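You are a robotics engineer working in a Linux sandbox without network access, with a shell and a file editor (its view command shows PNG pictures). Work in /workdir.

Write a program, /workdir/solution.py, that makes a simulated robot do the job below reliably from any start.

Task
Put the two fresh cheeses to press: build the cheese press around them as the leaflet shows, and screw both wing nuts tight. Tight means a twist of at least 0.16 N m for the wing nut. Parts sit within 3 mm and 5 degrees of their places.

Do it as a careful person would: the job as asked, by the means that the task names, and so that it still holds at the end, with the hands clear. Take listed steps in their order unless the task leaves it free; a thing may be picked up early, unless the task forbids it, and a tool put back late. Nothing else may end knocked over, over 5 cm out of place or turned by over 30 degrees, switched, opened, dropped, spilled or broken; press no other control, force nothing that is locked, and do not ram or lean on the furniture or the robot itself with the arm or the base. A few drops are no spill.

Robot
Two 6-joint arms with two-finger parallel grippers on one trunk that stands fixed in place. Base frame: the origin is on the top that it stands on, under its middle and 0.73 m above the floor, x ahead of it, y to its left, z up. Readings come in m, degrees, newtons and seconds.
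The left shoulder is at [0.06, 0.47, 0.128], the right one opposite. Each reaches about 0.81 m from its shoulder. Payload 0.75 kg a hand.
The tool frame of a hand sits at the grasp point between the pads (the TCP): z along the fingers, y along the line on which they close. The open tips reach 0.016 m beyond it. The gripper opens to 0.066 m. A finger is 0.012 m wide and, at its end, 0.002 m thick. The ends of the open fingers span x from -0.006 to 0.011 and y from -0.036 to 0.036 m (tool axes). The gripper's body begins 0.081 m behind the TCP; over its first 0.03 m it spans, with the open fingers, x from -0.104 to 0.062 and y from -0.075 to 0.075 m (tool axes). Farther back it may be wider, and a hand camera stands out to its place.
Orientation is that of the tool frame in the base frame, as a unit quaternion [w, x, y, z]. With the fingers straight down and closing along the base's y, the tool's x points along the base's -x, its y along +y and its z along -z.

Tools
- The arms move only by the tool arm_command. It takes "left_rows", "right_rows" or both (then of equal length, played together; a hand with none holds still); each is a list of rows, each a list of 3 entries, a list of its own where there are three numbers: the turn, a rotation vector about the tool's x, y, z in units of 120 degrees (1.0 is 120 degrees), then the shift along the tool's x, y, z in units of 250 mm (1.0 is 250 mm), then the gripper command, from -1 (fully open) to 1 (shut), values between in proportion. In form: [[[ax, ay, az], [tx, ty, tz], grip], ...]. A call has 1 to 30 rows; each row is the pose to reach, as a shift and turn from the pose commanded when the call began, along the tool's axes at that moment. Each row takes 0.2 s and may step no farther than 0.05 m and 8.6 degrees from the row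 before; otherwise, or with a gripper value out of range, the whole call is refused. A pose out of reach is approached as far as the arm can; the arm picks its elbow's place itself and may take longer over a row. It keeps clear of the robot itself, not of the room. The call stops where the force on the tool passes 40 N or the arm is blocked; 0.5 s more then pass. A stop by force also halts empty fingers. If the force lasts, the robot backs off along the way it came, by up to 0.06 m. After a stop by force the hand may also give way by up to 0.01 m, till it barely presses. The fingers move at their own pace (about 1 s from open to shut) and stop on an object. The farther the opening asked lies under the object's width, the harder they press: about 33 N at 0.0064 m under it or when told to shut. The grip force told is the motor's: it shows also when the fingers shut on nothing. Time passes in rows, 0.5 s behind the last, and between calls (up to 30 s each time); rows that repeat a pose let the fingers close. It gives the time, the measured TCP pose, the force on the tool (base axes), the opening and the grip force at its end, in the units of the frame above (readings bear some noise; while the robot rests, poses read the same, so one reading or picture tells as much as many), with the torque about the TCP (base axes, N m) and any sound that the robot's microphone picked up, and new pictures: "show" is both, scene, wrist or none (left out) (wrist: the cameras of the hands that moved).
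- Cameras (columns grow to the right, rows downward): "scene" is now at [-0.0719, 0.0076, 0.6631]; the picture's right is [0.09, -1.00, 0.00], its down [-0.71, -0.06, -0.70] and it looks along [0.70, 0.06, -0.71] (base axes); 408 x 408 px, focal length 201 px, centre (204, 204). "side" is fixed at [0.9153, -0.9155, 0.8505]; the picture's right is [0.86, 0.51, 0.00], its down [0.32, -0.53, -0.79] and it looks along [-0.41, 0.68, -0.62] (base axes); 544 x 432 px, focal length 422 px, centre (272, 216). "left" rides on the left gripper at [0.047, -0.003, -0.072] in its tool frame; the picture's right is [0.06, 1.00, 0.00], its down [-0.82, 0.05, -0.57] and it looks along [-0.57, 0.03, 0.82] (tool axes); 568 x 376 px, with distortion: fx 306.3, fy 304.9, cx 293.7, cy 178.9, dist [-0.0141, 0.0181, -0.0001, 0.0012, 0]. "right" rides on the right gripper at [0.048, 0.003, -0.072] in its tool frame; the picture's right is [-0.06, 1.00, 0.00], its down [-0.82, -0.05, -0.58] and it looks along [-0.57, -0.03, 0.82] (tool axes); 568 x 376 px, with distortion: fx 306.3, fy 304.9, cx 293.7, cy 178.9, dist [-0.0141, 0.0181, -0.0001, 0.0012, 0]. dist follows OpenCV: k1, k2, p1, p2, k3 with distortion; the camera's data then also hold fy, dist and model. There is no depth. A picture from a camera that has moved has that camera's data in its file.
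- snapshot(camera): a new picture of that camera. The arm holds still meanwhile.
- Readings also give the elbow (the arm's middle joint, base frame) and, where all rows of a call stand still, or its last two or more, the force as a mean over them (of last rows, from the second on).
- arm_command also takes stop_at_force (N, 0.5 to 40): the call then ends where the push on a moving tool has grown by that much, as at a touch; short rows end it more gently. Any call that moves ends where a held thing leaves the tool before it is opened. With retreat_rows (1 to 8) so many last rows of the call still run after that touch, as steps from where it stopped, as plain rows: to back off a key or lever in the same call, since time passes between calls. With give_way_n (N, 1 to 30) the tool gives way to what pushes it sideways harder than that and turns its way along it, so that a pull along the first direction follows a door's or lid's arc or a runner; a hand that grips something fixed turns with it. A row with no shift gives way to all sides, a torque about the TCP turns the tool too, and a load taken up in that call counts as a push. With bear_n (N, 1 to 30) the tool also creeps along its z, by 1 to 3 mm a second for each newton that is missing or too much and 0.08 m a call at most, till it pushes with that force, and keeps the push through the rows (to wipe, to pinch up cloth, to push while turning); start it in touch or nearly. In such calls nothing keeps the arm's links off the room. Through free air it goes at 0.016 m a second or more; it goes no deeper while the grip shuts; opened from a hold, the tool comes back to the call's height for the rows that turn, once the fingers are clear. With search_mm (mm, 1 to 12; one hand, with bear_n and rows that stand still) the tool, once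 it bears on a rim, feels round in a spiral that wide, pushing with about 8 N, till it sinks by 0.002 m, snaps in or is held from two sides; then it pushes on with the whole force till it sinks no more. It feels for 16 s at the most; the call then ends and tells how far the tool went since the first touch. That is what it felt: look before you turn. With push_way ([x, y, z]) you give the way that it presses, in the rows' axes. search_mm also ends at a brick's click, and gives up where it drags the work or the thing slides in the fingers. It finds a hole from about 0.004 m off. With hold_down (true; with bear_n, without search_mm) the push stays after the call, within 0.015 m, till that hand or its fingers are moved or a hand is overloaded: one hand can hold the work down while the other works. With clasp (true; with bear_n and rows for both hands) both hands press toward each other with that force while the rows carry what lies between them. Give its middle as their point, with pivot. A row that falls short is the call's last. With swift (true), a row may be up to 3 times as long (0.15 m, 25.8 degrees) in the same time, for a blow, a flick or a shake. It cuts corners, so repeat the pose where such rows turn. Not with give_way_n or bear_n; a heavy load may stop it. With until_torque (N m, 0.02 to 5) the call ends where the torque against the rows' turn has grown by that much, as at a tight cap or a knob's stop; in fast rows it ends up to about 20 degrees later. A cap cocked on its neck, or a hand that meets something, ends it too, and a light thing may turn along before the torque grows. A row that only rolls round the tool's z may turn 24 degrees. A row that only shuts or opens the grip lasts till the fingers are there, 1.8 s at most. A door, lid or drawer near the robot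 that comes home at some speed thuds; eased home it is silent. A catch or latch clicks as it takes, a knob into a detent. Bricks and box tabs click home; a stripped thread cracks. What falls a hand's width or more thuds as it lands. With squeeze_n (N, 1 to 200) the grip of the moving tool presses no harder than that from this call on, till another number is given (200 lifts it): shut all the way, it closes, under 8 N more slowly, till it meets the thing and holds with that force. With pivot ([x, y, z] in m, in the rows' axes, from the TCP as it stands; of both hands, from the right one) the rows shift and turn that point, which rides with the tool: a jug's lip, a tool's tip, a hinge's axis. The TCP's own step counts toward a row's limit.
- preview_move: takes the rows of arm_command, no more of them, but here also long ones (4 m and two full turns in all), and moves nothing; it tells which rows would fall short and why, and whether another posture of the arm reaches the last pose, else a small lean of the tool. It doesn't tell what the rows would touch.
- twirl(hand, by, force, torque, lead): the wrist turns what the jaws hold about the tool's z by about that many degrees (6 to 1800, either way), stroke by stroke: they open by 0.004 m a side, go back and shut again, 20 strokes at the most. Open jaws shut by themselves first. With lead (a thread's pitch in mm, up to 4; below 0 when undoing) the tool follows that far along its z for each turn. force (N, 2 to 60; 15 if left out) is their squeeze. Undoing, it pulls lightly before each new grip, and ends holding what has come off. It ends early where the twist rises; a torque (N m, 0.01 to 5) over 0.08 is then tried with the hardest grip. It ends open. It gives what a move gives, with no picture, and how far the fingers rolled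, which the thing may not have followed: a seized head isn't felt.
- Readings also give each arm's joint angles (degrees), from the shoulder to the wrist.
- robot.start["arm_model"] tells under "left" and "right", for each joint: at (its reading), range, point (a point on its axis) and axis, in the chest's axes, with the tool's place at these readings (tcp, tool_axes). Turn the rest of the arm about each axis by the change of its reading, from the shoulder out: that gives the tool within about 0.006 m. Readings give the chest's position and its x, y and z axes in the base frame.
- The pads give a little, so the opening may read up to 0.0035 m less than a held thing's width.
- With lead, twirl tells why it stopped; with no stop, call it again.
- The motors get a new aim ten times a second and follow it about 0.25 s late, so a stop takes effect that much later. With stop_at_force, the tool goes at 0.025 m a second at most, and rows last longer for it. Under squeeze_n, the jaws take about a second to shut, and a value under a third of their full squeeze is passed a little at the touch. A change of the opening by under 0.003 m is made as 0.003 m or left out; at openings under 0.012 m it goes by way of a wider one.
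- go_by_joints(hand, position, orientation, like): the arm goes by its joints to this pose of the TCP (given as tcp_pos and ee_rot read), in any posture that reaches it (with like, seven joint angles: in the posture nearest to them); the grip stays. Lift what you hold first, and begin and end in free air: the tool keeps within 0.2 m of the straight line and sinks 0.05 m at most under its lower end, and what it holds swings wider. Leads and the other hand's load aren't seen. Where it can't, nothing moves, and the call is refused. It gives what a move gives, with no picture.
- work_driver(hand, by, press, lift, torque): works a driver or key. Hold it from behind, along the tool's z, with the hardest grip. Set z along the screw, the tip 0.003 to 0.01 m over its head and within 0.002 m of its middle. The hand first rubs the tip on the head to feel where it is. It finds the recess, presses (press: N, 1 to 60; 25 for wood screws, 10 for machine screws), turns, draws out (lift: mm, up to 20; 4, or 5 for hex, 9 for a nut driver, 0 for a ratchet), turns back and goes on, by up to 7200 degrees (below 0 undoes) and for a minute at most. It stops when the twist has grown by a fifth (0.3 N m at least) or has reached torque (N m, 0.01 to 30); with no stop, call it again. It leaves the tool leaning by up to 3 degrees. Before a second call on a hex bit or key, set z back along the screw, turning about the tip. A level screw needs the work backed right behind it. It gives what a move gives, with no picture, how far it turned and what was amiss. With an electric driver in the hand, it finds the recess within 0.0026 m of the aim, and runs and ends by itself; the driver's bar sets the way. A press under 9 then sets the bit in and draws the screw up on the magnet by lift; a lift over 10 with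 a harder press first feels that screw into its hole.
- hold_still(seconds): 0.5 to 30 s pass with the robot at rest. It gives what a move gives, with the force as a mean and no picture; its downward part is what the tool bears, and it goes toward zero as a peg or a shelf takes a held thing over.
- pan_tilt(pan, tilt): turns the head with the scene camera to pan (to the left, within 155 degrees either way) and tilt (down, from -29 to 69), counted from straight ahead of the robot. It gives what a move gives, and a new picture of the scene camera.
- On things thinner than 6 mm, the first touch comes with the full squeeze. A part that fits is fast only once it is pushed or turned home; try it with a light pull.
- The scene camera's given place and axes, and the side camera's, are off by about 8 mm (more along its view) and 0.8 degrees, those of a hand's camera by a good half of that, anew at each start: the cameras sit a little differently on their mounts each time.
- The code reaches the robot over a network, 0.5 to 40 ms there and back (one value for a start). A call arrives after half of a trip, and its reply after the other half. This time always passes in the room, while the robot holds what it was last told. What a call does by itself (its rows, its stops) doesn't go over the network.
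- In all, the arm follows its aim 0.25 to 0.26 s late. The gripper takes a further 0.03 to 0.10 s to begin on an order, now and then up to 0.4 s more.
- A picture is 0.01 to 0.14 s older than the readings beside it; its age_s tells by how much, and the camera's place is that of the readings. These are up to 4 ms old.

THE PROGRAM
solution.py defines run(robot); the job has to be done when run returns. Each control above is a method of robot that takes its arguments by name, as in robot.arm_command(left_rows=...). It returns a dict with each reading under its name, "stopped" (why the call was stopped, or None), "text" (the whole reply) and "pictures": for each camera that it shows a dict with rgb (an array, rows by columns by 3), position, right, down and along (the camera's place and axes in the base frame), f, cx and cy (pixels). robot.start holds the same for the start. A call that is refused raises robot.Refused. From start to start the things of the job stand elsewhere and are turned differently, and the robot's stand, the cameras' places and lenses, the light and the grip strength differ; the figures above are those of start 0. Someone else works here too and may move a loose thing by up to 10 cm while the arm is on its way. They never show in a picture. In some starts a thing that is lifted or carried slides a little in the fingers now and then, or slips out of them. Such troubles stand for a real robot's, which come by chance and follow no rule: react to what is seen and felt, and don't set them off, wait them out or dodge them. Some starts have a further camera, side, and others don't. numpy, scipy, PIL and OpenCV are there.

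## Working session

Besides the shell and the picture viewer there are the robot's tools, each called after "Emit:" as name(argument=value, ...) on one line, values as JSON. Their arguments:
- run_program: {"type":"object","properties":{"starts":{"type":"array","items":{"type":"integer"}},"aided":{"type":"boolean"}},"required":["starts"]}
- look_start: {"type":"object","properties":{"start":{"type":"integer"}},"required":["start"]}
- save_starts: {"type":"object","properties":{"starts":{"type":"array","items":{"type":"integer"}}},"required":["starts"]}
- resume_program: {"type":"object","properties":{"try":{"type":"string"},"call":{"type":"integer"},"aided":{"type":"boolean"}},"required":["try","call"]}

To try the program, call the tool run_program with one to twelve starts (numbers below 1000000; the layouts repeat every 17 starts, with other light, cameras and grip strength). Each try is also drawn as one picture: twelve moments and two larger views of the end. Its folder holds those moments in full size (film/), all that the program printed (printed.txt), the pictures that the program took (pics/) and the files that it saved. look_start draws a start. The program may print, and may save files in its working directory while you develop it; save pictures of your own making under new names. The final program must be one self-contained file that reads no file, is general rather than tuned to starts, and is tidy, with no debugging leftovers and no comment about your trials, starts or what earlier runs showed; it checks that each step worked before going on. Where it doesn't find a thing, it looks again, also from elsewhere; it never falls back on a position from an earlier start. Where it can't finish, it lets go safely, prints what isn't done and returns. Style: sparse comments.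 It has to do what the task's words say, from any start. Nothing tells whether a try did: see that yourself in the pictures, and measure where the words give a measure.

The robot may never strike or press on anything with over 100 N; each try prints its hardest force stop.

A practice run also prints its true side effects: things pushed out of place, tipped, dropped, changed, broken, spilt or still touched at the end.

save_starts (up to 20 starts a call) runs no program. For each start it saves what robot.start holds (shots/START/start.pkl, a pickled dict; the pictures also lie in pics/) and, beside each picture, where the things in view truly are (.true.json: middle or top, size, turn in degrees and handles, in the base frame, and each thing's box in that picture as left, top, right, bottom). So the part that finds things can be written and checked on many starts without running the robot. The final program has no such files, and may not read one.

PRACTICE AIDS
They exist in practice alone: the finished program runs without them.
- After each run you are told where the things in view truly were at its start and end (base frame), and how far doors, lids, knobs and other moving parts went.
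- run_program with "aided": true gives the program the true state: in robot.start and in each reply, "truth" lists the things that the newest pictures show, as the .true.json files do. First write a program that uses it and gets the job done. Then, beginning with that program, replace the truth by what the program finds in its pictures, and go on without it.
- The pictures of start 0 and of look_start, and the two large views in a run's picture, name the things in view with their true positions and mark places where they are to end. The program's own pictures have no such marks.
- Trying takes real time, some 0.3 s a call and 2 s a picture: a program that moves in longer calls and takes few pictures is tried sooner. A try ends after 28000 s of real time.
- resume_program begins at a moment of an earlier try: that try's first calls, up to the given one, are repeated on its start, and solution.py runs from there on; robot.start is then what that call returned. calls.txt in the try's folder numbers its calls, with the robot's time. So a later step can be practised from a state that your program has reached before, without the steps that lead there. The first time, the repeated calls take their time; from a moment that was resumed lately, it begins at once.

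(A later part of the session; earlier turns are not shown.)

```bash
cd /workdir/dev; cat src/a_geom.py src/b_shapes.py src/c_kinds.py
```

```text
"""Builds the cheese press around the two cheeses and tightens its wing nuts.

Every part has a small solid model that is fitted to the edges in the hand cameras' pictures.
One Kalman filter holds the poses of the parts together with the errors of both arms and their
cameras, so each picture also calibrates the robot. Lengths are in metres, angles in degrees.
"""
from functools import cached_property
from itertools import product

import cv2
import numpy as np
from scipy.linalg import block_diag
from scipy.spatial import ConvexHull
from scipy.spatial.transform import Rotation

MM = 0.001
X, Y, Z = np.eye(3)


class Trouble(Exception):
    """A step did not work."""


# ---------------------------------------------------------------- geometry

def unit(v):
    return v / (np.linalg.norm(v, axis=-1, keepdims=True) + 1e-12)


def norm(v):
    return float(np.linalg.norm(v))


def turn(rotation):
    return cv2.Rodrigues(np.radians(np.asarray(rotation, float)))[0]


def rotvec(R):
    return Rotation.from_matrix(R).as_rotvec(degrees=True)


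def pose(p=(0, 0, 0), R=np.eye(3)):
    T = np.eye(4)
    T[:3, :3], T[:3, 3] = R, p
    return T


def flat(x, y, z=0.0, yaw=0.0):
    return pose((x, y, z), turn(Z * yaw))


def pointing(p, azimuth, lean):
    """A tool pose whose fingers point down and lean towards the azimuth."""
    return pose(p, turn(Z * azimuth) @ turn(Y * (180 - lean)))


def inv(T):
    return pose(-T[:3, :3].T @ T[:3, 3], T[:3, :3].T)


def apply(T, points):
    return np.asarray(points) @ T[:3, :3].T + T[:3, 3]


def shifted(T, shift):
    return pose(T[:3, 3] + shift, T[:3, :3])


def turned(T, rotation, about):
    R = turn(rotation)
    return pose(about + R @ (T[:3, 3] - about), R @ T[:3, :3])


def nudged(T, step):
    """T after a step of three shifts (mm) and three turns about its own origin."""
    return pose(T[:3, 3] + step[:3] * MM, turn(step[3:]) @ T[:3, :3])


def step_to(A, B):
    return np.r_[(B[:3, 3] - A[:3, 3]) / MM, rotvec(B[:3, :3] @ A[:3, :3].T)]


def between(A, B):
    """Poses along the straight way from A to B."""
    step = step_to(A, B)
    count = int(np.abs(step).max() / 10) + 1
    return [nudged(A, step * k / count) for k in range(1, count + 1)]


def angle(a, b):
    return float(np.degrees(np.arccos(np.clip(unit(a) @ unit(b), -1, 1))))


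def heading(v):
    return float(np.degrees(np.arctan2(v[1], v[0])))


def wrap(a, period=360.0):
    return (a + period / 2) % period - period / 2


def turn_onto(a, b):
    return unit(np.cross(a, b)) * angle(a, b)


# ---------------------------------------------------------------- shapes

def ring(r, z, x=0.0, y=0.0, n=32):
    a = np.arange(n) * 2 * np.pi / n
    r = r * (1 + 1 / np.cos(np.pi / n)) / 2
    return np.c_[x + r * np.cos(a), y + r * np.sin(a), np.full(n, z)] * MM


def lathe(*profile, x=0.0, y=0.0):
    return np.vstack([ring(r, z, x, y) for r, z in profile])


def drum(r, z0, z1, x=0.0, y=0.0):
    return lathe((r, z0), (r, z1), x=x, y=y)


def slab(length, width, z0, z1, corner=0.0):
    dx, dy = length / 2 - corner, width / 2 - corner
    return np.vstack([ring(corner, z, sx * dx, sy * dy, 20)
                      for z in (z0, z1) for sx in (-1, 1) for sy in (-1, 1)])


def mirrored(points, axis):
    return points * (1 - 2 * axis)


class Hull:
    def __init__(self, points):
        hull = ConvexHull(points)
        self.corners = points[hull.vertices]
        self.planes = np.unique(hull.equations.round(6), axis=0)
        face = np.repeat(np.arange(len(hull.simplices)), 3)
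        k = np.tile(np.arange(3), len(hull.simplices))
        other = hull.neighbors[face, k]
        n1, n2 = hull.equations[face, :3], hull.equations[other, :3]
        bend = (n1 * n2).sum(1)
        keep = (face < other) & (bend < 0.9999)
        self.a = points[hull.simplices[face, (k + 1) % 3]][keep]
        self.b = points[hull.simplices[face, (k + 2) % 3]][keep]
        self.n1, self.n2, self.sharp = n1[keep], n2[keep], bend[keep] < 0.5
        self.centre = (points.min(0) + points.max(0)) / 2
        self.radius = np.linalg.norm(points - self.centre, axis=1).max()

    def span(self, eye, rays, grow):
        """The stretch of each ray (0 at the eye, 1 at its end) that lies inside."""
        height = self.planes[:, :3] @ eye + self.planes[:, 3] - grow
        rate = rays @ self.planes[:, :3].T
        t = -height / np.where(np.abs(rate) < 1e-12, 1e-12, rate)
        return np.where(rate < 0, t, 0).max(1), np.where(rate >= 0, t, 1).min(1).clip(max=1)

    def depth(self, points):
        return (points @ self.planes[:, :3].T + self.planes[:, 3]).max(-1)


class Solid(Hull):
    """A convex body of one material, less its convex hollows."""

    def __init__(self, skin, points, *hollows):
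        super().__init__(points)
        self.skin, self.hollows = skin, [Hull(h) for h in hollows]
        self.walls = [h.planes[np.abs(h.planes[:, None] - self.planes).max(2).min(1) > 1e-5]
                      for h in self.hollows]

    def distance(self, points):
        return np.max([self.depth(points)] + [-(points @ w[:, :3].T + w[:, 3]).max(-1)
                                              for w in self.walls], axis=0)

    def hides(self, eye, points):
        rays = points - eye
        length = np.linalg.norm(rays, axis=1)
        off = np.linalg.norm(np.cross(rays, self.centre - eye), axis=1) / length
        hidden = off < self.radius
        near = rays[hidden]
        if not len(near):
            return hidden
        t0, t1 = self.span(eye, near, -0.15 * MM)
        inside = t1 - t0
        for hollow in self.hollows:
            h0, h1 = hollow.span(eye, near, 0.15 * MM)
            inside -= np.clip(np.minimum(t1, h1) - np.maximum(t0, h0), 0, None)
        hidden[hidden] = inside * length[hidden] > 0.1 * MM
        return hidden

    def frame(self, spacing):
        """Points along the sharp edges."""
        points = np.vstack([np.linspace(a, b, int(norm(b - a) / spacing) + 2)
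                            for a, b in zip(self.a[self.sharp], self.b[self.sharp])] + [self.corners])
        return points[np.unique(np.rint(points / spacing), axis=0, return_index=True)[1]]

    def outline(self, eye, spacing):
        """Points on the outline and the sharp edges: place, direction, outward side, is outline."""
        found = []
        for hull in [self] + self.hollows:
            front1 = ((eye - hull.a) * hull.n1).sum(1) > 0
            front2 = ((eye - hull.a) * hull.n2).sum(1) > 0
            if hull is self:
                rim = front1 != front2
                use, side = rim | (hull.sharp & front1), hull.n1 + hull.n2
            else:
                use = hull.sharp & (self.depth(hull.a) > -1e-5) & (self.depth(hull.b) > -1e-5)
                side = -np.where(np.abs(hull.n1[:, 2:]) < 0.5, hull.n1, hull.n2)
                rim = ((eye - hull.a) * side).sum(1) < 0
            a, along = hull.a[use], (hull.b - hull.a)[use]
            ends = np.r_[0, np.cumsum(np.linalg.norm(along, axis=1))]
            at = np.arange(spacing / 2, ends[-1], spacing)
            i = np.searchsorted(ends, at) - 1
            t = (at - ends[i]) / (ends[i + 1] - ends[i])
            found.append((a[i] + along[i] * t[:, None], unit(along[i]), side[use][i], rim[use][i]))
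        return [np.concatenate(column) for column in zip(*found)]


# ---------------------------------------------------------------- the parts (sizes in mm)

class Kind:
    """A sort of part. It looks the same after a turn by `spin` about its z (0: it is round)."""

    def __init__(self, name, spin, *solids, flips=False):
        self.name, self.spin, self.solids, self.flips = name, spin, solids, flips
        self.corners = np.vstack([solid.corners for solid in solids])
        self.half = np.abs(self.corners).max(0)
        self.radius = np.linalg.norm(self.corners, axis=1).max()
        frame = np.vstack([solid.frame(max(self.radius / 12, 5 * MM)) for solid in solids])
        self.balls = np.c_[frame, np.zeros(len(frame))]

    def distance(self, points):
        return np.min([solid.distance(points) for solid in self.solids], axis=0)


def tube(skin, outer, inner, height):
    return Solid(skin, drum(outer, -height / 2, height / 2), drum(inner, -height / 2, height / 2))


ROD_X, ROD_TOP, DISC_X = 102, 160.5, 39.5
FULL_OPENING, PAD = 0.066, np.array([3, 0, 16.6]) * MM
WING = np.array([(x, y, z) for y in (-1.5, 1.5) for x, z in (
    (7, -8.5), (12, -7.5), (20.5, 2.5), (19.5, 8.5), (15, 10.5), (11, 7.5), (7, -0.5))]) * MM
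FINGER = np.array([(-1.8, 0.15, 16.6), (8.2, 0.15, 16.6), (-1.8, 1.5, 16.6), (8.2, 1.5, 16.6),
                   (-18.1, 4.55, -30), (23, 4.55, -30), (-12, 20.8, -30), (18, 20.8, -30)]) * MM
KNUCKLE = np.vstack([FINGER[4:], MM * np.array([(x, y, z) for y, z, xs in (
    (6, -50, (-26, 31)), (23, -42, (-22, 27)), (24, -54, (-24, 31)), (6, -78, (-22, 27)),
    (26, -78, (-22, 27))) for x in xs])])

TRAY = Kind("tray", 180, Solid("dark wood", slab(240, 300, -5, 5, 12)))
BASE = Kind("press base", 180,
            Solid("wood", slab(250, 120, 0, 22), slab(172, 92, 18, 22)),
            *[Solid("steel", drum(r, 22, top, x)) for x in (-ROD_X, ROD_X)
              for r, top in ((3.9, ROD_TOP), (9, 24))])
PAN = Kind("whey pan", 180,
           Solid("steel", slab(170, 90, -9, 9, 10), slab(164, 84, -7, 9, 7)),
           *[Solid("steel", drum(25, -7, -3, x)) for x in (-DISC_X, DISC_X)])
HOOP = Kind("hoop", 0, tube("blue", 30, 27.2, 48), flips=True)
CHEESE = Kind("cheese", 0, Solid("cream", lathe((25.4, -15), (25.4, 12.3), (22.7, 15))))
FOLLOWER = Kind("follower", 0, Solid("wood", drum(26, -18, -9)), Solid("wood", drum(9, -9, 18)))
BAR = Kind("bar", 180, Solid("wood", slab(240, 30, -9, 9, 6),
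                             *[drum(4.5, -9, 9, x) for x in (-ROD_X, ROD_X)]), flips=True)
SPRING = Kind("spring", 0, tube("red", 9.7, 6.2, 30), flips=True)
COLLAR = Kind("collar", 0, tube("brass", 12, 4.3, 10), flips=True)
NUT = Kind("wing nut", 180, Solid("steel", drum(7.8, -10.5, -0.5), drum(3.8, -10.5, -0.5)),
           Solid("steel", WING), Solid("steel", mirrored(WING, X)))
LEAFLET = Kind("leaflet", 360, Solid("white", np.array(
    [(x, y, z) for y in (-360, 360) for x, z in ((0, 0), (-205, 270), (-260, 270), (-260, 0))]) * MM))
UNSEEN = Kind("unseen", 360, LEAFLET.solids[0], Solid("", slab(900, 1200, 0, 170) + X * 0.3))
JAW = Kind("jaw", 360, Solid("black", FINGER), Solid("black", KNUCKLE))
```

```bash
cd /workdir/dev; cat src/d_arm.py src/e_view.py
```

```text
# ---------------------------------------------------------------- arms

SHOULDERS = {"left": np.array([0.06, 0.47, 0.128]), "right": np.array([0.06, -0.47, 0.128])}
JOINT_SIGNS = {"left": np.array([-1, 1, 1, -1, 1, -1]), "right": np.ones(6)}
JOINT_LOW = np.array([-100, -95, 28, -160, 12, -165])
JOINT_HIGH = np.array([100, 66, 160, 160, 121, 165])
UPPER_ARM, FOREARM, HAND = np.array([0.05955, 0, 0.3]), 0.3, 0.1997
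JOINT_STEP = np.array([0.04, 0.06, 0.08, 0.1, 0.1, 0.15])
# Errors of an arm: its stand (6), its joints after the first (5) and its camera's mount (6).
ARM_DOUBT = np.r_[5, 5, 3, 0.4, 0.4, 0.7, 0.5, 0.5, 2, 2, 2, 5, 3, 8, 0.5, 0.5, 0.5]


def balls(radius, xs, ys, zs):
    return np.array([(x, y, z, radius) for x, y, z in product(xs, ys, zs)]) * MM


FINGER_BALLS = np.vstack([balls(r, (3 - x, 3, 3 + x), [y], [z]) for r, x, y, z in (
    (1, 4.5, 1, 15.6), (1.8, 5.5, 2.4, 10), (3, 6.5, 4.2, 3), (4.6, 8.5, 6.6, -7), (6.6, 10.5, 9.8, -19),
    (9, 14, 14, -35), (12, 17, 16, -54))])
PALM_BALLS = np.vstack([balls(17, (-11, 11), range(-66, 67, 22), [-93]),
                        balls(26, (-30, -58, -86), [0], [-118]),
                        balls(15, [53], [0], [-83]), balls(22, [22], [0], [-116]),
                        balls(36, [0], [0], (-130, -165))])


def moved_balls(T, these):
    return np.c_[apply(T, these[:, :3]), these[:, 3]]


def jaw_poses(tool, opening):
    return [tool @ pose(Y * s * opening / 2, np.diag([1, s, 1])) for s in (-1, 1)]


def links(q):
    """Elbow, wrist and tool pose as seen from the shoulder."""
    R = turn(Z * q[0]) @ turn(Y * q[1])
    elbow = R @ UPPER_ARM
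    R = R @ turn(Y * (q[2] - 90))
    wrist = elbow + FOREARM * R[:, 0]
    R = R @ turn(X * q[3]) @ turn(Y * q[4]) @ turn(X * q[5]) @ turn(Y * 90)
    return elbow, wrist, pose(wrist + HAND * R[:, 2], R)


def joints(T):
    """The elbow-up posture for a tool pose seen from the shoulder, or None."""
    wrist = T[:3, 3] - HAND * T[:3, 2]
    a, b, c = norm(UPPER_ARM), FOREARM, norm(wrist)
    if c >= a + b:
        return None
    kink, lift, inner = np.degrees([np.arctan2(UPPER_ARM[0], UPPER_ARM[2]),
                                    np.arccos((a * a + c * c - b * b) / (2 * a * c)),
                                    np.arccos((a * a + b * b - c * c) / (2 * a * b))])
    q = [heading(wrist), angle(wrist, Z) - lift - kink, 180 - inner + kink]
    W = (turn(Z * q[0]) @ turn(Y * (q[1] + q[2] - 90))).T @ T[:3, :3] @ turn(Y * -90)
    return np.r_[q, np.degrees([np.arctan2(W[1, 0], -W[2, 0]), np.arccos(np.clip(W[0, 0], -1, 1)),
                                np.arctan2(W[0, 1], W[0, 2])])]


def sag(q):
    upper, fore = np.sin(np.radians([q[1] + 11, q[1] + q[2]]))
    return np.array([0, 1.1 * upper + 0.45 * fore, 0.55 * fore, 0, 0, 0])


class Arm:
    """One arm: its calibration, and commands that make up for sag and joint friction."""

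    def __init__(self, side, start):
        self.side, self.shoulder = side, SHOULDERS[side]
        self.errors = np.zeros(len(ARM_DOUBT))
        self.read(start)
        self.mount = inv(self.pose()) @ camera_pose(start["pictures"][side])
        self.aim, self.way, self.opening = self.q, np.zeros(6), FULL_OPENING
        # Per joint: what sag() misses, and half the width of the friction's dead band.
        self.lag = np.c_[[0, 0.12, 0, 0, 0.15, 0], [0.26, 0.67, 0.45, 0.17, 0.17, 0.28]]
        self.lag_cov = np.tile(np.diag([0.1, 0.07]) ** 2, (6, 1, 1))

    def read(self, reply):
        """Takes the posture that best agrees with both the joint and the tool readings."""
        q = JOINT_SIGNS[self.side] * np.delete(reply[self.side + "_joint angles"], 2)
        R = Rotation.from_quat(np.roll(reply[self.side + "_ee_rot"], -1)).as_matrix()
        T = links(q)[2]
        noise = np.repeat([0.12, 0.06], 3)
        J = np.array([step_to(T, links(q + dq)[2]) / noise for dq in np.eye(6) * 0.05]).T
        miss = step_to(T, pose(reply[self.side + "_tcp_pos"] - self.shoulder, R)) / noise
        self.q = q + 0.05 * np.linalg.solve(J.T @ J + np.eye(6), J.T @ miss)
        self.width = reply[self.side + "_grip_width"]

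    def nudge(self, step):
        self.errors = self.errors + step

    def chain(self):
        return [self]

    def stand(self):
        return nudged(pose(self.shoulder), self.errors[:6])

    def pose(self, q=None):
        return self.stand() @ links((self.q if q is None else q) + np.r_[0, self.errors[6:11]])[2]

    def camera(self, q=None):
        return self.pose(q) @ nudged(self.mount, self.errors[11:])

    def solve(self, T):
        q = joints(inv(self.stand()) @ T)
        if q is None or (q < JOINT_LOW).any() or (q > JOINT_HIGH).any():
            return None
        return q - np.r_[0, self.errors[6:11]]

    def reach(self, T):
        """The posture for a tool pose, with the tool leant outwards if it has to be."""
        axis = unit(np.cross(T[:3, 3] - self.shoulder, Z))
        for lean in np.arange(0, 8, 0.25) ** 2:
            q = self.solve(turned(T, axis * lean, T[:3, 3]))
            if q is not None:
                return q
        raise Trouble("a place is out of reach")

    def facing(self, point, azimuth, pitch, distance):
        """The tool pose whose camera looks at a point; a pitch of 0 is straight down."""
        T = pointing(point, azimuth, pitch - angle(self.mount[:3, 2], Z))
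        return shifted(T, point - apply(T @ self.mount, Z * distance))

    def limb(self, q):
        """Balls that cover the hand without its fingers, and the forearm."""
        elbow, wrist, tool = links(q + np.r_[0, self.errors[6:11]])
        forearm = np.c_[np.linspace(wrist, elbow, 7), np.full(7, 0.045)]
        return moved_balls(self.stand(), np.vstack([moved_balls(tool, PALM_BALLS), forearm]))

    def aims(self, path, rest):
        """The commands that lead the joints through the postures of a path.

        A joint that has to move is aimed past its dead band; one at rest is aimed at its middle.
        """
        aims, last, self.way = [], self.q, np.zeros(6)
        for q in path:
            moves = np.abs(q - last) > JOINT_STEP
            self.way = np.where(moves, np.sign(q - last), self.way)
            last = np.where(moves, q, last)
            middle = q - sag(q) - self.lag[:, 0]
            aims.append(middle + self.way * self.lag[:, 1])
        return aims + aims[-1:] + [middle] * rest

    def rows(self, aims):
        origin, self.aim = inv(links(self.aim)[2]), aims[-1]
        grip = float(np.clip(1 - 2 * self.opening / FULL_OPENING, -1, 1))
        return [[(rotvec(T[:3, :3]) / 120).tolist(), (T[:3, 3] / 0.25).tolist(), grip]
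                for T in (origin @ links(aim)[2] for aim in aims)]

    def learn_lag(self, before, goal):
        """Learns from where a move through free air has left the joints."""
        travel = min(norm(self.q - before), 30)
        self.lag_cov = self.lag_cov + np.diag([5e-5 + 1e-4 * travel, 1e-5 * travel])
        for j in np.flatnonzero(self.way):
            h = np.array([1, -self.way[j]])
            spread = self.lag_cov[j] @ h
            gain = spread / (h @ spread + 0.13 ** 2)
            self.lag[j] += gain * np.clip(self.q[j] - goal[j], -0.4, 0.4)
            self.lag_cov[j] -= np.outer(gain, spread)


# ---------------------------------------------------------------- pictures

def camera_pose(picture):
    axes = np.c_[picture["right"], picture["down"], picture["along"]]
    return pose(picture["position"], Rotation.from_matrix(axes).as_matrix())


def sample(image, pixels):
    found = cv2.remap(image, pixels.astype(np.float32).reshape(len(pixels), -1, 2), None,
                      cv2.INTER_LINEAR)
    return found.reshape(pixels.shape[:-1] + image.shape[2:])


class View:
    """A picture from a hand's camera."""

    def __init__(self, picture, arm):
        self.arm, self.q, self.rgb = arm, arm.q, picture["rgb"]
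        self.jaws = jaw_poses(np.eye(4), arm.width - 1.5 * MM)
        self.focal = np.array([picture["f"], picture.get("fy", picture["f"])])
        self.centre = np.array([picture["cx"], picture["cy"]]) - 0.5
        self.lens = picture.get("dist", np.zeros(5))
        self.size = np.array(self.rgb.shape[1::-1])
        self.image = cv2.GaussianBlur(self.rgb.astype(np.float32), (0, 0), 0.7)
        self.gy, self.gx = np.gradient(self.image, axis=(0, 1))
        self.spread_edges = {}

    def camera(self):
        return self.arm.camera(self.q)

    def project(self, points):
        """Pixels of points that are given in the camera's frame."""
        xy = points[..., :2] / np.maximum(points[..., 2:], MM)
        r2 = np.minimum((xy * xy).sum(-1, keepdims=True), 2)
        k1, k2, p1, p2, _ = self.lens
        xy = (xy * (1 + k1 * r2 + k2 * r2 * r2) + 2 * xy.prod(-1, keepdims=True) * [p1, p2]
              + (r2 + 2 * xy * xy) * [p2, p1])
        return xy * self.focal + self.centre

    def pixels(self, points):
        return self.project(apply(inv(self.camera()), points))

    def sees(self, points, scenery=()):
        camera = self.camera()
        local = apply(inv(camera), points)
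        pixels = self.project(local)
        seen = (local[:, 2] > 0.02) & (pixels > 3).all(1) & (pixels < self.size - 4).all(1)
        for kind, T in [(JAW, self.arm.pose(self.q) @ T) for T in self.jaws] + list(scenery):
            eye, moved = apply(inv(T), camera[:3, 3]), apply(inv(T), points)
            for solid in kind.solids:
                if seen.any():
                    seen[seen] = ~solid.hides(eye, moved[seen])
        return seen

    def edge_map(self, blur):
        """How near each pixel is to an edge, for eight directions of the edge's normal."""
        if blur not in self.spread_edges:
            if blur:
                disc = cv2.getStructuringElement(cv2.MORPH_ELLIPSE, (2 * blur - 1,) * 2)
                maps = [cv2.GaussianBlur(cv2.dilate(m, disc), (0, 0), blur)
                        for m in self.edge_map(0)]
            else:
                xx, xy, yy = [np.einsum("ijk,ijk->ij", a, b) for a, b in (
                    (self.gx, self.gx), (self.gx, self.gy), (self.gy, self.gy))]
                turns = np.arange(8, dtype=np.float32) * np.float32(np.pi / 8)
                across = np.sqrt(np.abs([xx * c * c + 2 * xy * c * s + yy * s * s
                                         for c, s in zip(np.cos(turns), np.sin(turns))]))
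                maps = np.maximum(across - np.roll(across, 4, axis=0) - 2, 0)
                maps = maps / (maps + 6)
            self.spread_edges[blur] = np.array(maps)
        return self.spread_edges[blur]

    def nearest_edges(self, pixels, normals, reach):
        """Offset and strength of the likeliest edge along each normal."""
        steps = np.arange(-reach - 1, reach + 1.1, 0.5)
        line = pixels[:, None] + steps[:, None] * normals[:, None]
        gx, gy = sample(self.gx, line), sample(self.gy, line)
        nx, ny = normals.T[:, :, None, None]
        across = np.linalg.norm(gx * nx + gy * ny, axis=2)
        clean = np.maximum(across - np.linalg.norm(gx * ny - gy * nx, axis=2), 0)[:, 2:-2]
        peak = (across[:, 2:-2] >= across[:, 3:-1]) & (across[:, 2:-2] >= across[:, 1:-3])
        merit = peak * np.sqrt(clean) * np.exp(-(steps[2:-2] / reach) ** 2)
        i, best = np.arange(len(pixels)), merit.argmax(1)
        a, b, c = across[i, best], across[i, best + 2], across[i, best + 4]
        offset = steps[best + 2] + np.clip((a - c) / np.minimum(2 * (a - 2 * b + c), -1e-3), -0.5, 0.5)
        return offset, clean[i, best] * peak[i, best]


class Trace:
    """The edges of a part that a view should show, and how they move when the part does."""

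    def __init__(self, view, kind, T, scenery):
        camera = view.camera()
        eye = apply(inv(T), camera[:3, 3])
        spacing = max(3 * norm(eye) / view.focal[0], kind.radius / 45)
        points, along, side, rim = [np.concatenate(column) for column in zip(
            *[solid.outline(eye, spacing) for solid in kind.solids])]
        seen = view.sees(apply(T, points), [(kind, T)] + scenery)
        self.view, self.share = view, (seen & rim).sum() / max(rim.sum(), 1)
        self.points, self.along, self.side, self.rim = points[seen], along[seen], side[seen], rim[seen]
        self.weight = np.where(self.rim, 1, 0.4)
        self.to_camera = inv(camera)
        self.place(T)

    def place(self, T):
        M = self.to_camera @ T
        local = apply(M, self.points)
        self.pixels = self.view.project(local)
        x, y, z = local.T
        flow = np.array([[1 / z, 0 * z, -x / z ** 2], [0 * z, 1 / z, -y / z ** 2]]).transpose(2, 0, 1)
        flow = self.view.focal[:, None] * flow @ self.to_camera[:3, :3]
        tangent, outward = [np.einsum("nij,nj->ni", flow, v @ T[:3, :3].T)
                            for v in (self.along, self.side)]
        normals = unit(tangent[:, ::-1] * [1, -1])
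        self.normals = normals * np.where((normals * outward).sum(1, keepdims=True) < 0, -1, 1)
        lever = self.points @ T[:3, :3].T
        self.flow = np.concatenate([flow * MM, np.radians(np.cross(lever[:, None], flow))], axis=2)

    def blur(self, doubt):
        """The doubt of the edges' places, in pixels."""
        return np.sqrt(np.einsum("nij,jk,nik->n", self.flow, doubt, self.flow).mean())

    def merits(self, steps, blur):
        """How well the edges lie on edges of the picture after each of these steps."""
        some = slice(None, None, len(self.points) // 150 + 1)
        moved = np.rint(self.pixels[some, :, None] + self.flow[some] @ steps.T).astype(int)
        u, v = [moved[:, k].clip(0, self.view.size[k] - 1) for k in (0, 1)]
        way = np.rint(np.arctan2(*self.normals[some].T[::-1]) * 8 / np.pi).astype(int) % 8
        return self.weight[some] @ self.view.edge_map(blur)[way[:, None], v, u] / self.weight[some].sum()


def traces_of(views, kind, T, scenery):
    return [t for t in (Trace(view, kind, T, scenery) for view in views) if len(t.points) >= 15]


def hunt(views, kind, T, doubt, scenery):
    """Searches the range of a doubtful pose for the place where the model's edges fit best."""
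    draws = np.random.default_rng(0).normal(size=(700, 6))
    root, found = np.linalg.cholesky(doubt + np.eye(6) * 1e-6), np.zeros(6)
    for scale in (1.4, 0.7, 0.35, 0.15):
        traces = traces_of(views, kind, nudged(T, root @ found), scenery)
        spread = scale * max([t.blur(doubt) for t in traces], default=0)
        if spread < 1.2:
            break
        steps = np.vstack([np.zeros(6), scale * draws])
        merit = np.mean([t.merits(steps @ root.T, 1 if spread < 5 else 2 if spread < 12 else 4)
                         for t in traces], axis=0)
        found = found + steps[np.argmax(merit * np.exp(-0.008 * ((found + steps) ** 2).sum(1)))]
    return nudged(T, root @ found)


class Fit:
    """The pose near T, within its doubt, at which a model best fits the edges in some views."""

    def __init__(self, views, kind, T, doubt, scenery):
        self.kind, self.merit, self.share = kind, 0.0, 0.0
        self.pose = hunt(views, kind, T, doubt, scenery)
        # The seventh unknown is how far bright or dark outlines seem to swell, in pixels.
        prior = block_diag(np.linalg.inv(doubt + np.eye(6) * 1e-6), 1 / 0.2 ** 2)
        for reach in (4, 3, 2, 2):
            traces = traces_of(views, kind, self.pose, scenery)
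            if not traces:
                return
            offset, strength = np.hstack([t.view.nearest_edges(t.pixels, t.normals, reach)
                                          for t in traces])
            J = np.vstack([np.c_[np.einsum("ni,nij->nj", t.normals, t.flow), t.rim] for t in traces])
            expected = np.concatenate([t.weight for t in traces])
            found = expected * np.clip((strength - 2.5) / 8, 0, 1)
            step, pull = np.zeros(7), prior @ np.r_[step_to(self.pose, T), 0]
            for width in (1, 0.7, 0.5, 0.35, 0.35):
                weight = found / (1 + ((offset - J @ step) / (width * reach)) ** 2) ** 2 / 0.5 ** 2
                H, b = J.T @ (J * weight[:, None]), J.T @ (weight * offset)
                step = np.linalg.solve(H + prior, b + pull)
            anchor, self.pose = self.pose, nudged(self.pose, step[:6])
        self.merit = found @ np.exp(-(offset - J @ step) ** 2) / expected.sum()
        self.share = max(t.share for t in traces)
        cov = np.linalg.inv(H + np.diag([1e-4] * 6 + [prior[6, 6]]))
        self.anchor, self.step, self.cov = anchor, (cov @ b)[:6], cov[:6, :6]
```

```bash
cd /workdir/dev; cat src/f_belief.py src/g_motion.py src/h_look.py src/i_handle.py
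```

```text
# ---------------------------------------------------------------- what is believed

def doubt(shift, rise, tilt, yaw):
    return np.diag(np.square([shift, shift, rise, tilt, tilt, yaw], dtype=float))


class Thing:
    """A part, with its pose in the frame of its parent: a hand, another part or the room."""

    def __init__(self, kind, T):
        self.kind, self.local, self.parent = kind, T, None

    def pose(self):
        return self.parent.pose() @ self.local if self.parent else self.local

    def chain(self):
        return [self] + (self.parent.chain() if self.parent else [])

    def nudge(self, step):
        self.local = nudged(self.local, step)


class Belief:
    """A Kalman filter over arms and things; each keeps its own mean, this keeps the covariance."""

    def __init__(self):
        self.slots, self.cov = {}, np.zeros((0, 0))

    def reset(self, member, cov):
        if member not in self.slots:
            self.slots[member] = len(self.cov) + np.arange(len(cov))
            self.cov = block_diag(self.cov, cov)
        slot = self.slots[member]
        self.cov[slot] = self.cov[:, slot] = 0
        self.loosen(member, cov)

    def loosen(self, member, cov):
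        self.cov[np.ix_(self.slots[member], self.slots[member])] += cov

    def slope(self, measure, members):
        value = measure()
        J = np.zeros((len(value), len(self.cov)))
        for member in set(members):
            slot = self.slots[member]
            for column, step in zip(slot, np.eye(len(slot)) * 0.01):
                member.nudge(step)
                J[:, column] = (measure() - value) / 0.01
                member.nudge(-step)
        return J

    def correct(self, J, miss, noise):
        """Takes a measurement in, unless it is far from all that is believed."""
        spread = self.cov @ J.T
        weight = np.linalg.inv(J @ spread + noise)
        if miss @ weight @ miss > 60:
            return False
        step = spread @ weight @ miss
        for member, slot in self.slots.items():
            member.nudge(step[slot])
        self.cov -= spread @ weight @ spread.T
        self.cov = (self.cov + self.cov.T) / 2
        return True

    def observe(self, view, thing, scenery, least, slack=0.12):
        """Fits a thing to a view and takes the fit in if its merit is at least `least`."""
        camera, T = view.camera(), thing.pose()
        J = self.slope(lambda: step_to(T, camera @ inv(view.camera()) @ thing.pose()),
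                       [view.arm] + thing.chain())
        lever = np.eye(6)
        lever[:3, 3:] = np.radians(np.cross(T[:3, 3] - camera[:3, 3], np.eye(3))) / MM
        jitter = doubt(slack, slack, slack * 0.8, slack * 0.8)
        if view.arm not in thing.chain():
            jitter += lever @ doubt(0.12, 0.12, 0.05, 0.05) @ lever.T
        fit = Fit([view], thing.kind, T, J @ self.cov @ J.T + jitter, scenery)
        fit.taken = fit.merit >= least and self.correct(
            J, step_to(T, fit.anchor) + fit.step, fit.cov + jitter)
        return fit


# ---------------------------------------------------------------- moving

FAST, SLOW, CREEP = 36, 12, 4  # mm in a row
FAR = 0.03


def through(*postures):
    return np.vstack([postures[0]] + [np.linspace(a, b, int(norm((b - a) * [2, 2, 2, 1, 1, 0.5]) / 3) + 2)[1:]
                                      for a, b in zip(postures, postures[1:])])


def strides(path):
    """The lengths of a path's steps in mm; a turn of the tool by a degree counts as five."""
    tools = [links(q)[2] for q in path]
    steps = np.array([step_to(A, B) for A, B in zip(tools, tools[1:])])
    return np.maximum(np.linalg.norm(steps[:, :3], axis=1), 5 * np.linalg.norm(steps[:, 3:], axis=1))


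def apart(these, those):
    return (np.linalg.norm(these[..., None, :3] - those[:, :3], axis=-1)
            - these[..., None, 3] - those[:, 3]).min(-1)


class Robot:
    """Moves the arms among the things that are believed to be there."""

    def __init__(self, controls):
        self.controls, self.things = controls, []
        self.arms = self.left, self.right = [Arm(side, controls.start) for side in SHOULDERS]

    def other(self, arm):
        return self.right if arm is self.left else self.left

    def held(self, arm):
        return [thing for thing in self.things if thing.parent is arm]

    def call(self, control, moving, **arguments):
        try:
            reply = getattr(self.controls, control)(**arguments)
        except self.controls.Refused as refusal:
            reply = self.controls.hold_still(seconds=0.5)
            reply["stopped"] = f"a move was refused ({refusal})"
        for arm in self.arms:
            arm.read(reply)
            if reply["stopped"] and arm in moving:
                arm.aim = arm.q
        return reply

    def jump(self, arm, q):
        """Goes to a posture by the joints, after which the commanded pose is known for certain."""
        T = shifted(links(q)[2], arm.shoulder)
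        arm.aim = q
        self.call("go_by_joints", [arm], hand=arm.side, position=T[:3, 3].tolist(),
                  orientation=np.roll(Rotation.from_matrix(T[:3, :3]).as_quat(), 1).tolist(),
                  like=np.insert(q * JOINT_SIGNS[arm.side], 2, 0).tolist())

    def send(self, aims, show="none", **options):
        count = max(len(these) for these in aims.values())
        size = int(np.ceil(count / np.ceil(count / 24)))
        for first in range(0, count, size):
            rows = {arm.side + "_rows": arm.rows(these[first:first + size])
                    for arm, these in aims.items()}
            reply = self.call("arm_command", aims, show=show if first + size >= count else "none",
                              **rows, **options)
            if reply["stopped"]:
                raise Trouble(reply["stopped"])
        return reply

    def follow(self, paths, pace, free=True, show="none"):
        """Plays paths of equal length together; `free` tells that nothing will be touched."""
        paths = {arm: np.vstack([arm.q, path]) for arm, path in paths.items()}
        along = np.r_[0, np.cumsum(np.max([strides(path) for path in paths.values()], axis=0) + 1e-6)]
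        count = int(along[-1] / pace) + 3
        speeds = np.minimum(np.minimum(np.arange(count), np.arange(count)[::-1]) + 1, 3)
        at = np.cumsum(speeds) / speeds.sum() * along[-1]
        reply = self.send({arm: arm.aims(np.array([np.interp(at, along, q) for q in path.T]).T, free)
                           for arm, path in paths.items()}, show)
        for arm, path in paths.items():
            if free:
                arm.learn_lag(path[0], path[-1])
        return reply

    def slide(self, arm, T, pace=SLOW, **options):
        """Takes the tool along a straight line."""
        return self.follow({arm: [arm.reach(P) for P in between(arm.pose(), T)]}, pace, **options)

    def settle(self, arm, T, within):
        """Comes to rest at T, trying again while friction leaves the tool too far off."""
        for attempt in range(6):
            miss = step_to(arm.pose(), T)
            if max(norm(miss[:2]), abs(miss[2]) / 2, norm(miss[3:])) < within * (1 + attempt / 6):
                break
            self.slide(arm, T)

    def set_jaws(self, arms, opening, squeeze=200):
        for arm in arms:
            arm.opening = opening
        return self.send({arm: [arm.aim] * 3 for arm in arms}, squeeze_n=squeeze)

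    def gaps(self, these, skip=()):
        """How far each ball is from the table and from the things, up to FAR."""
        points, gap = these[..., :3], these[..., 2].copy()
        for thing in self.things:
            if thing not in skip:
                local = apply(inv(thing.pose()), points)
                near = (np.abs(local) - thing.kind.half).max(-1) < these[..., 3] + FAR
                if near.any():
                    gap[near] = np.minimum(gap[near], thing.kind.distance(local[near]))
        return np.minimum(gap - these[..., 3], FAR)

    def room(self, arm, path, opening, target=None):
        """The arm's clearance at each posture. Its fingers may touch the target."""
        held, tools = self.held(arm), [arm.pose(q) for q in path]
        ends = [moved_balls(T, FINGER_BALLS) for T in jaw_poses(np.eye(4), opening)]
        ends = np.vstack(ends + [moved_balls(t.local, t.kind.balls) for t in held if t is not target])
        return np.minimum(self.gaps(np.array([arm.limb(q) for q in path]), held).min(1) - 4 * MM,
                          self.gaps(np.array([moved_balls(T, ends) for T in tools]), held + [target]).min(1))

    def route(self, arm, goal):
        """A path to a posture that keeps clear of everything, the other arm included."""
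        other, draws = self.other(arm), np.random.default_rng(0)
        detours = [np.outer([a, b], [0, -1, 0, 0, 0, 0]) for a, b in sorted(
            product((0, 6, 14, 26), repeat=2), key=sum)]
        detours += list(draws.normal([0, -15, 0, 0, 0, 0], [10, 12, 15, 15, 15, 25], (60, 2, 6)))
        for first, second in detours:
            path = through(arm.q, *np.clip([arm.q + first, goal + second], JOINT_LOW - 4, JOINT_HIGH + 4), goal)
            room = np.minimum(self.room(arm, path, arm.width), apart(
                np.array([arm.limb(q) for q in path]), other.limb(other.q)).min(1) - 0.02)
            along = np.r_[0, np.cumsum(strides(path))] * MM
            ease = np.minimum(room[0] + along / 12, room[-1] + (along[-1] - along) / 12)
            if (room >= np.minimum(ease - 3 * MM, 0.02)).all():
                return path
        raise Trouble("no way is free")

    def travel(self, arm, goal, **options):
        return self.follow({arm: self.route(arm, goal)}, FAST, **options)


# ---------------------------------------------------------------- looking

# Tool poses of the right arm for a survey: x, y, z, azimuth and lean.
SURVEY = [(0.55, -0.45, 0.28, -120, -30), (0.32, -0.35, 0.26, 0, -15), (0.32, -0.12, 0.26, 0, 0),
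          (0.42, -0.15, 0.25, 70, 0), (0.55, -0.25, 0.28, 180, -30), (0.5, -0.55, 0.28, 90, 0),
          (0.35, -0.55, 0.28, 60, 0)]


class Observer(Robot):
    """Keeps the belief up to date from the hands' cameras."""

    def __init__(self, controls):
        super().__init__(controls)
        self.belief = Belief()
        for arm in self.arms:
            self.belief.reset(arm, np.diag(ARM_DOUBT ** 2))

    def add(self, kind, T, cov):
        self.things.append(Thing(kind, T))
        self.belief.reset(self.things[-1], cov)
        return self.things[-1]

    def put(self, thing, parent, T, cov):
        """From now on the thing is believed to be at T and to move with its parent."""
        thing.parent, thing.local = parent, inv(parent.pose()) @ T if parent else T
        self.belief.reset(thing, cov)

    def scenery(self, but=None):
        return [(t.kind, t.pose()) for t in self.things if t is not but and t.kind is not LEAFLET]

    def view(self, arm, reply=None):
        reply = reply or self.send({arm: [arm.aim]}, show="wrist")
        return View(reply["pictures"][arm.side], arm)

    def study(self, view, slack=0.12):
        """Fits all things in a view, those best known first."""
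        fits = {}
        for thing in sorted(self.things, key=lambda t: -t.kind.radius):
            if thing.kind is not LEAFLET and view.sees(apply(thing.pose(), thing.kind.balls[:, :3])).mean() > 0.12:
                fits[thing] = self.belief.observe(view, thing, self.scenery(thing), 0.4, slack)
        return fits

    def look(self, arm, reply=None):
        return self.study(self.view(arm, reply))

    def survey(self, arm):
        side, views = 1 if arm is self.right else -1, []
        for x, y, z, azimuth, lean in SURVEY:
            q = arm.reach(pointing((x, side * y, z), side * azimuth, lean))
            views.append(self.view(arm, self.travel(arm, q, show="wrist")))
        self.park(arm)
        return views

    def park(self, arm):
        self.travel(arm, np.array([0, -15, 100, 0, 90, 0]))


# ---------------------------------------------------------------- handling

class Grip:
    """How a part is held: the middle of the contact, its width, how far the tips reach past it
    and how much wider the jaws open (all mm), the squeeze (N) and the possible azimuths."""

    def __init__(self, point, width, depth, play, squeeze=200, azimuths=range(0, 360, 15)):
        self.point, self.width, self.depth = np.array(point) * MM, width * MM, depth * MM
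        self.opening = min((width + play) * MM, FULL_OPENING)
        self.squeeze, self.azimuths = squeeze, azimuths

    def tool(self, azimuth, lean):
        return pointing(self.point, azimuth, lean) @ pose(Z * self.depth - PAD)


def backed(tool, distance):
    return tool @ pose(-Z * distance)


def strain(q):
    """Grows as a posture nears the joints' limits."""
    return np.square(np.maximum(1 - np.minimum(q - JOINT_LOW, JOINT_HIGH - q) / 12, 0)).sum()


ROD_GRIPS = [Grip((x, 0, 132), 7.8, 14, 32, 25) for x in (-ROD_X, ROD_X)]


class Handler(Observer):
    def cost(self, arm, tool, opening, target, back=0.07):
        """How awkward it is to bring the tool to a pose; infinite where it cannot be done."""
        q = arm.solve(tool)
        if q is None:
            return np.inf
        way = [q] + [arm.reach(backed(tool, back * k / 3)) for k in (1, 2, 3)]
        room = self.room(arm, way, opening, target).clip(max=0.02) / MM
        if room.min() < 0.3:
            return np.inf
        return strain(q) + (angle(tool[:3, 2], -Z) / 50) ** 2 + (2 / (room + 1)).sum()

    def approach(self, arm, thing, grip, G):
        self.set_jaws([arm], grip.opening)
        self.look(arm, self.travel(arm, arm.reach(backed(thing.pose() @ G, 0.07)), show="wrist"))
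        self.look(arm, self.slide(arm, backed(thing.pose() @ G, 0.035), show="wrist"))
        self.slide(arm, thing.pose() @ G)
        self.settle(arm, thing.pose() @ G, 1.5)

    def carry_plan(self, arm, base, way):
        """The best grip on the rod that ends nearer to this arm, and the postures along the way."""
        grip = min(ROD_GRIPS, key=lambda g: norm(apply(way[-1], g.point) - arm.shoulder))
        shifts = [apply(T, grip.point) - apply(way[0], grip.point) for T in way]
        options = []
        for azimuth, lean in product(grip.azimuths, range(0, 70, 10)):
            tool = way[0] @ grip.tool(azimuth, lean)
            path = [arm.solve(shifted(tool, shift)) for shift in shifts]
            if all(q is not None for q in path):
                start = self.cost(arm, tool, grip.opening, base)
                base.local = way[-1]
                end = self.cost(arm, shifted(tool, shifts[-1]), grip.opening, base)
                base.local = way[0]
                options.append((start + end + max(map(strain, path)), azimuth, lean))
        cost, azimuth, lean = min(options, default=(np.inf, 0, 0))
        if cost == np.inf:
            raise Trouble("a rod of the base is out of reach")
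        print(arm.side, cost, azimuth, lean)
        return grip, grip.tool(azimuth, lean)

    def carry(self, base, goal, lift):
        def way():
            T = base.pose()
            return [T] + between(T, shifted(T, Z * lift)) + between(shifted(T, Z * lift), shifted(goal, Z * lift))
        plans = {arm: self.carry_plan(arm, base, way() + [goal]) for arm in self.arms}
        for arm, (grip, G) in plans.items():
            self.approach(arm, base, grip, G)
        self.set_jaws(self.arms, 0, ROD_GRIPS[0].squeeze)
        print([arm.width for arm in self.arms])
        for poses, pace in ((way() + [shifted(goal, Z * 0.012)], SLOW), ([shifted(goal, -Z * 0.002)], CREEP)):
            r = self.follow({arm: [arm.reach(pose(apply(T, grip.point), (base.pose() @ G)[:3, :3]) @ pose(Z * grip.depth - PAD))
                               for T in poses] for arm, (grip, G) in plans.items()}, pace, free=False, show="both")
            print([(apply(arm.pose(), PAD - Z * grip.depth) - apply(poses[-1], grip.point)) / MM for arm, (grip, G) in plans.items()], r['left_force'], r['right_force'])
        self.set_jaws(self.arms, ROD_GRIPS[0].opening)
        self.put(base, None, goal, doubt(4, 0.2, 0.1, 2))
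        for arm in self.arms:
            self.look(arm, self.slide(arm, backed(arm.pose(), 0.07), show="wrist"))
        print(step_to(goal, base.pose()))
```

```bash
cd /workdir/dev; cat rec.py dv.py mont.py aid.py off.py t24.py; cat ../solution.py; ls ../runs; ls cal
```

```text
import pickle,numpy as np
np.set_printoptions(suppress=True,linewidth=200,precision=2)
class Rec:
    """logging wrapper round the robot"""
    def __init__(s,robot):
        s.robot=robot; s.start=robot.start; s.Refused=robot.Refused; s.log=[dict(kind='start',kw={},r=robot.start)]; s.tag=''
    def __getattr__(s,name):
        def call(**kw):
            r=getattr(s.robot,name)(**kw); s.log.append(dict(kind=name,kw=kw,r=r,tag=s.tag))
            extra=[l for l in r['text'].split('\n') if not l.startswith(('time','left_','right_','chest','head pan')) and 'joints allow' not in l and l!='taken']
            if extra or r['stopped']: print('   !',len(s.log)-1,r['stopped'],[e for e in extra if not r['stopped'] or r['stopped'] not in e])
            return r
        return call
    def save(s,**k): pickle.dump(dict(log=s.log,**k),open('log.pkl','wb'))
from lib import *
import pickle,json,glob,rec,time
from mont import mont
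KN={'cheese press base':BASE,'whey pan':PAN,'press bar':BAR,'cheese hoop':HOOP,'fresh cheese':CHEESE,'cheese follower':FOLLOWER,'press spring':SPRING,'spring collar':COLLAR,'wing nut':NUT,'cheese hoop board':TRAY,'press bar board':TRAY}
def tpose(t):
    c=list(t['centre']); k=KN[t['name']]
    if k is BASE: c[2]=0
    if k is TRAY: c[2]=.005
    return flat(*c,t['yaw'])
def truths(log):
    th={}
    for l in log:
        for t in l['r'].get('truth') or []:
            if t['name'] in KN: th[(t['name'],round(t['centre'][0],2),round(t['centre'][1],2))]=t
    return list(th.values())
def draw(view,items,S=2,scenery=None):
    im=cv2.resize(view.rgb,None,fx=S,fy=S,interpolation=cv2.INTER_CUBIC)
    for i,(k,T) in enumerate(items):
        t=Trace(view,k,T,[o for j,o in enumerate(items) if j!=i] if scenery is None else scenery)
        for p,r in zip(t.pixels,t.rim): cv2.circle(im,tuple(np.round((p+.5)*S-.5).astype(int)),0 if S<2 else 1,(255,0,255) if r else (0,0,255),-1)
    return im
import cv2,sys,numpy as np
def mont(ims,cols,out,scale=1,rot=False,labels=None):
    L=[]
    for i,f in enumerate(ims):
        im=cv2.imread(f) if isinstance(f,str) else np.ascontiguousarray(f[...,::-1])
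        if rot: im=cv2.rotate(im,cv2.ROTATE_180)
        if scale!=1: im=cv2.resize(im,None,fx=scale,fy=scale,interpolation=cv2.INTER_CUBIC if scale>1 else cv2.INTER_AREA)
        lab=labels[i] if labels else (f.split('/')[-1][:-4] if isinstance(f,str) else str(i))
        cv2.putText(im,str(lab),(3,14),0,.5,(0,255,255),1); L.append(im)
    H=max(i.shape[0] for i in L);W=max(i.shape[1] for i in L)
    L=[np.pad(i,((0,H-i.shape[0]),(0,W-i.shape[1]),(0,0))) for i in L]
    while len(L)%cols: L.append(np.zeros_like(L[0]))
    cv2.imwrite(out,np.vstack([np.hstack(L[i:i+cols]) for i in range(0,len(L),cols)]))
if __name__=='__main__':
    mont(sys.argv[4:],int(sys.argv[1]),'/workdir/dev/m.png',float(sys.argv[2]),sys.argv[3]=='r')
from dv import *
from rec import Rec
def begin(robot,cls,err=None):
    R=Rec(robot); o=cls(R)
    if err:
        E=pickle.load(open(f'/workdir/dev/err{err}.pkl','rb'))
        for a in o.arms: a.errors=E[a.side]; o.belief.reset(a,np.diag((ARM_DOUBT/5)**2))
    o.add(LEAFLET,flat(.335,0),doubt(0,0,0,0))
    for a in o.arms: o.jump(a,a.q-[0,8,0,0,0,0])
    views=[]
    paths={a:o.survey_postures(a) for a in o.arms}
    for k in range(len(SURVEY)):
        r=o.follow({a:np.linspace(a.q,paths[a][k],20)[1:] for a in o.arms},FAST,show='wrist')
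        views+=[o.view(a,r) for a in o.arms]
    TT=truths(R.log); late=[]
    for t in TT:
        if t['tilt']==0: o.add(KN[t['name']],tpose(t),doubt(2,.3,.1,1.5))
        else: late.append(t)
    for v in views:
        f=o.study(v); print(v.arm.side,' '.join(f'{t.kind.name[:4]}{x.merit:.2f}{"" if x.taken else "!"}' for t,x in f.items()))
    for a in o.arms: print(a.errors)
    for t in late:
        k=KN[t['name']]; best=None
        for az in range(0,360,30):
            T=pose(t['centre'],turn(turn(Z*az)@X*t['tilt'])@turn(Z*t['yaw']))
            if k is NUT and t['tilt']==90: T=pose(t['centre'],turn(Z*az)@turn(X*90))
            f=Fit(views,k,T,doubt(1,1,8,8),o.scenery())
            if best is None or f.merit>best.merit: best=f
        print('late',k.name,best.merit,angle(best.pose[:3,2],Z),t['tilt'])
        o.add(k,best.pose,doubt(1.5,1.5,3,3))
    return R,o
def of(o,k): return [t for t in o.things if t.kind is k]
from dv import *
np.set_printoptions(suppress=True,linewidth=200,precision=2)
def load(n,cls=Observer):
    log=pickle.load(open(glob.glob(f'/workdir/runs/*_start{n}/log.pkl')[0],'rb'))['log']
    class C: start=log[0]['r']
    o=cls(C); views=[]
    for l in log[1:]:
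        for a in o.arms:
            if a.side in l['r']['pictures'] and len(views)<14: a.read(l['r']); views.append(View(l['r']['pictures'][a.side],a))
    th={}
    for l in log[:22]:
        for t in l['r'].get('truth') or []: th[(t['name'],round(t['centre'][0],2),round(t['centre'][1],2))]=t
    return o,views,list(th.values())
KK={k.name:k for k in KN.values()}
def loadcal(n,cls=Observer):
    o,views,TT=load(n,cls); D=pickle.load(open(f'/workdir/dev/cal/{n}.pkl','rb'))
    for a,e in zip(o.arms,D['errors']): a.errors=e
    for k,T in D['things']: o.add(KK[k],T,doubt(.5,.5,.5,.5))
    return o,views,TT
def ortho(views,T,w,h,res=.001,scen=()):
    g=np.mgrid[-w/2:w/2:res,-h/2:h/2:res]; P=apply(T,np.c_[g.reshape(2,-1).T,np.zeros(g[0].size)]); acc=[]
    for v in views:
        ok=v.sees(P,scen); c=sample(v.image,v.pixels(P).reshape(g[0].shape+(2,))).reshape(-1,3); c[~ok]=np.nan; acc.append(c)
    return np.nan_to_num(np.nanmedian(acc,0)).reshape(g[0].shape+(3,)).astype(np.uint8)
from off import *
import sys
from multiprocessing import Pool
def one(n):
    o,views,TT=load(n); t0=time.time(); rng=np.random.default_rng(n)
    up=[t for t in TT if t['tilt']==0 and t['name'] in KN]
    for t in up: o.add(KN[t['name']],nudged(tpose(t),rng.normal(size=6)*[3,3,0,0,0,1.5]),doubt(5,.3,.1,3))
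    M=[]
    for slack in (4,1.5,.12):
        M=[[x.merit*x.taken for x in o.study(v,slack).values()] for v in views]
    E=np.array([step_to(tpose(t),th.pose()) for t,th in zip(up,o.things)])
    late=[]
    for t in TT:
        if t['tilt'] and t['name'] in KN:
            k=KN[t['name']]; best=None
            for az in range(0,360,30):
                T=pose(t['centre'],turn(turn(Z*az)@X*t['tilt'])@turn(Z*t['yaw']))
                if k is NUT and t['tilt']>60: T=pose(t['centre'],turn(Z*az)@turn(X*90))
                T=shifted(T,np.r_[E[:,:2].mean(0),0]*MM)
                f=Fit(views,k,T,doubt(1,1,8,8),o.scenery())
                if best is None or f.merit>best.merit: best=f
            late.append(f'{k.name[:4]}{best.merit:.2f}/{t["tilt"]:.0f}/{angle(best.pose[:3,2],Z):.0f}'); o.add(k,best.pose,doubt(1.5,1.5,3,3))
    pickle.dump(dict(errors=[a.errors for a in o.arms],things=[(t.kind.name,t.pose()) for t in o.things]),open(f'cal/{n}.pkl','wb'))
    return f'{n} {time.time()-t0:.0f}s L{np.mean(sum(M[:7],[])):.2f} R{np.mean(sum(M[7:],[])):.2f} spread {E[:,:3].std(0)} '+' '.join(late)
if __name__=='__main__':
    import os; os.makedirs('cal',exist_ok=True)
    with Pool(2) as p:
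        for r in p.imap(one,range(102,119)): print(r,flush=True)
import sys; sys.path.insert(0,'/workdir/dev')
from aid import *
def run(robot):
    R=Rec(robot); o=Observer(R)
    try:
        o.add(UNSEEN,flat(.335,0),doubt(0,0,0,0))
        for a in o.arms: o.jump(a,a.q-[0,8,0,0,0,0])
        for a in o.arms: o.park(a)
        for a in o.arms: o.survey(a)
    finally:
        R.save()
002_start1
003_start7
004_start7
005_start7
006_start7
007_start11
007_start7
007_start8
008_start11
008_start7
009_start7
010_start7
011_start11
011_start7
012_start11
013_start11
014_start102
014_start103
015_start104
015_start105
015_start106
015_start107
015_start108
015_start109
015_start110
015_start111
016_start112
016_start113
016_start114
016_start115
016_start116
016_start117
016_start118
102.pkl
103.pkl
104.pkl
105.pkl
106.pkl
107.pkl
108.pkl
109.pkl
110.pkl
111.pkl
112.pkl
113.pkl
114.pkl
115.pkl
116.pkl
117.pkl
118.pkl
```

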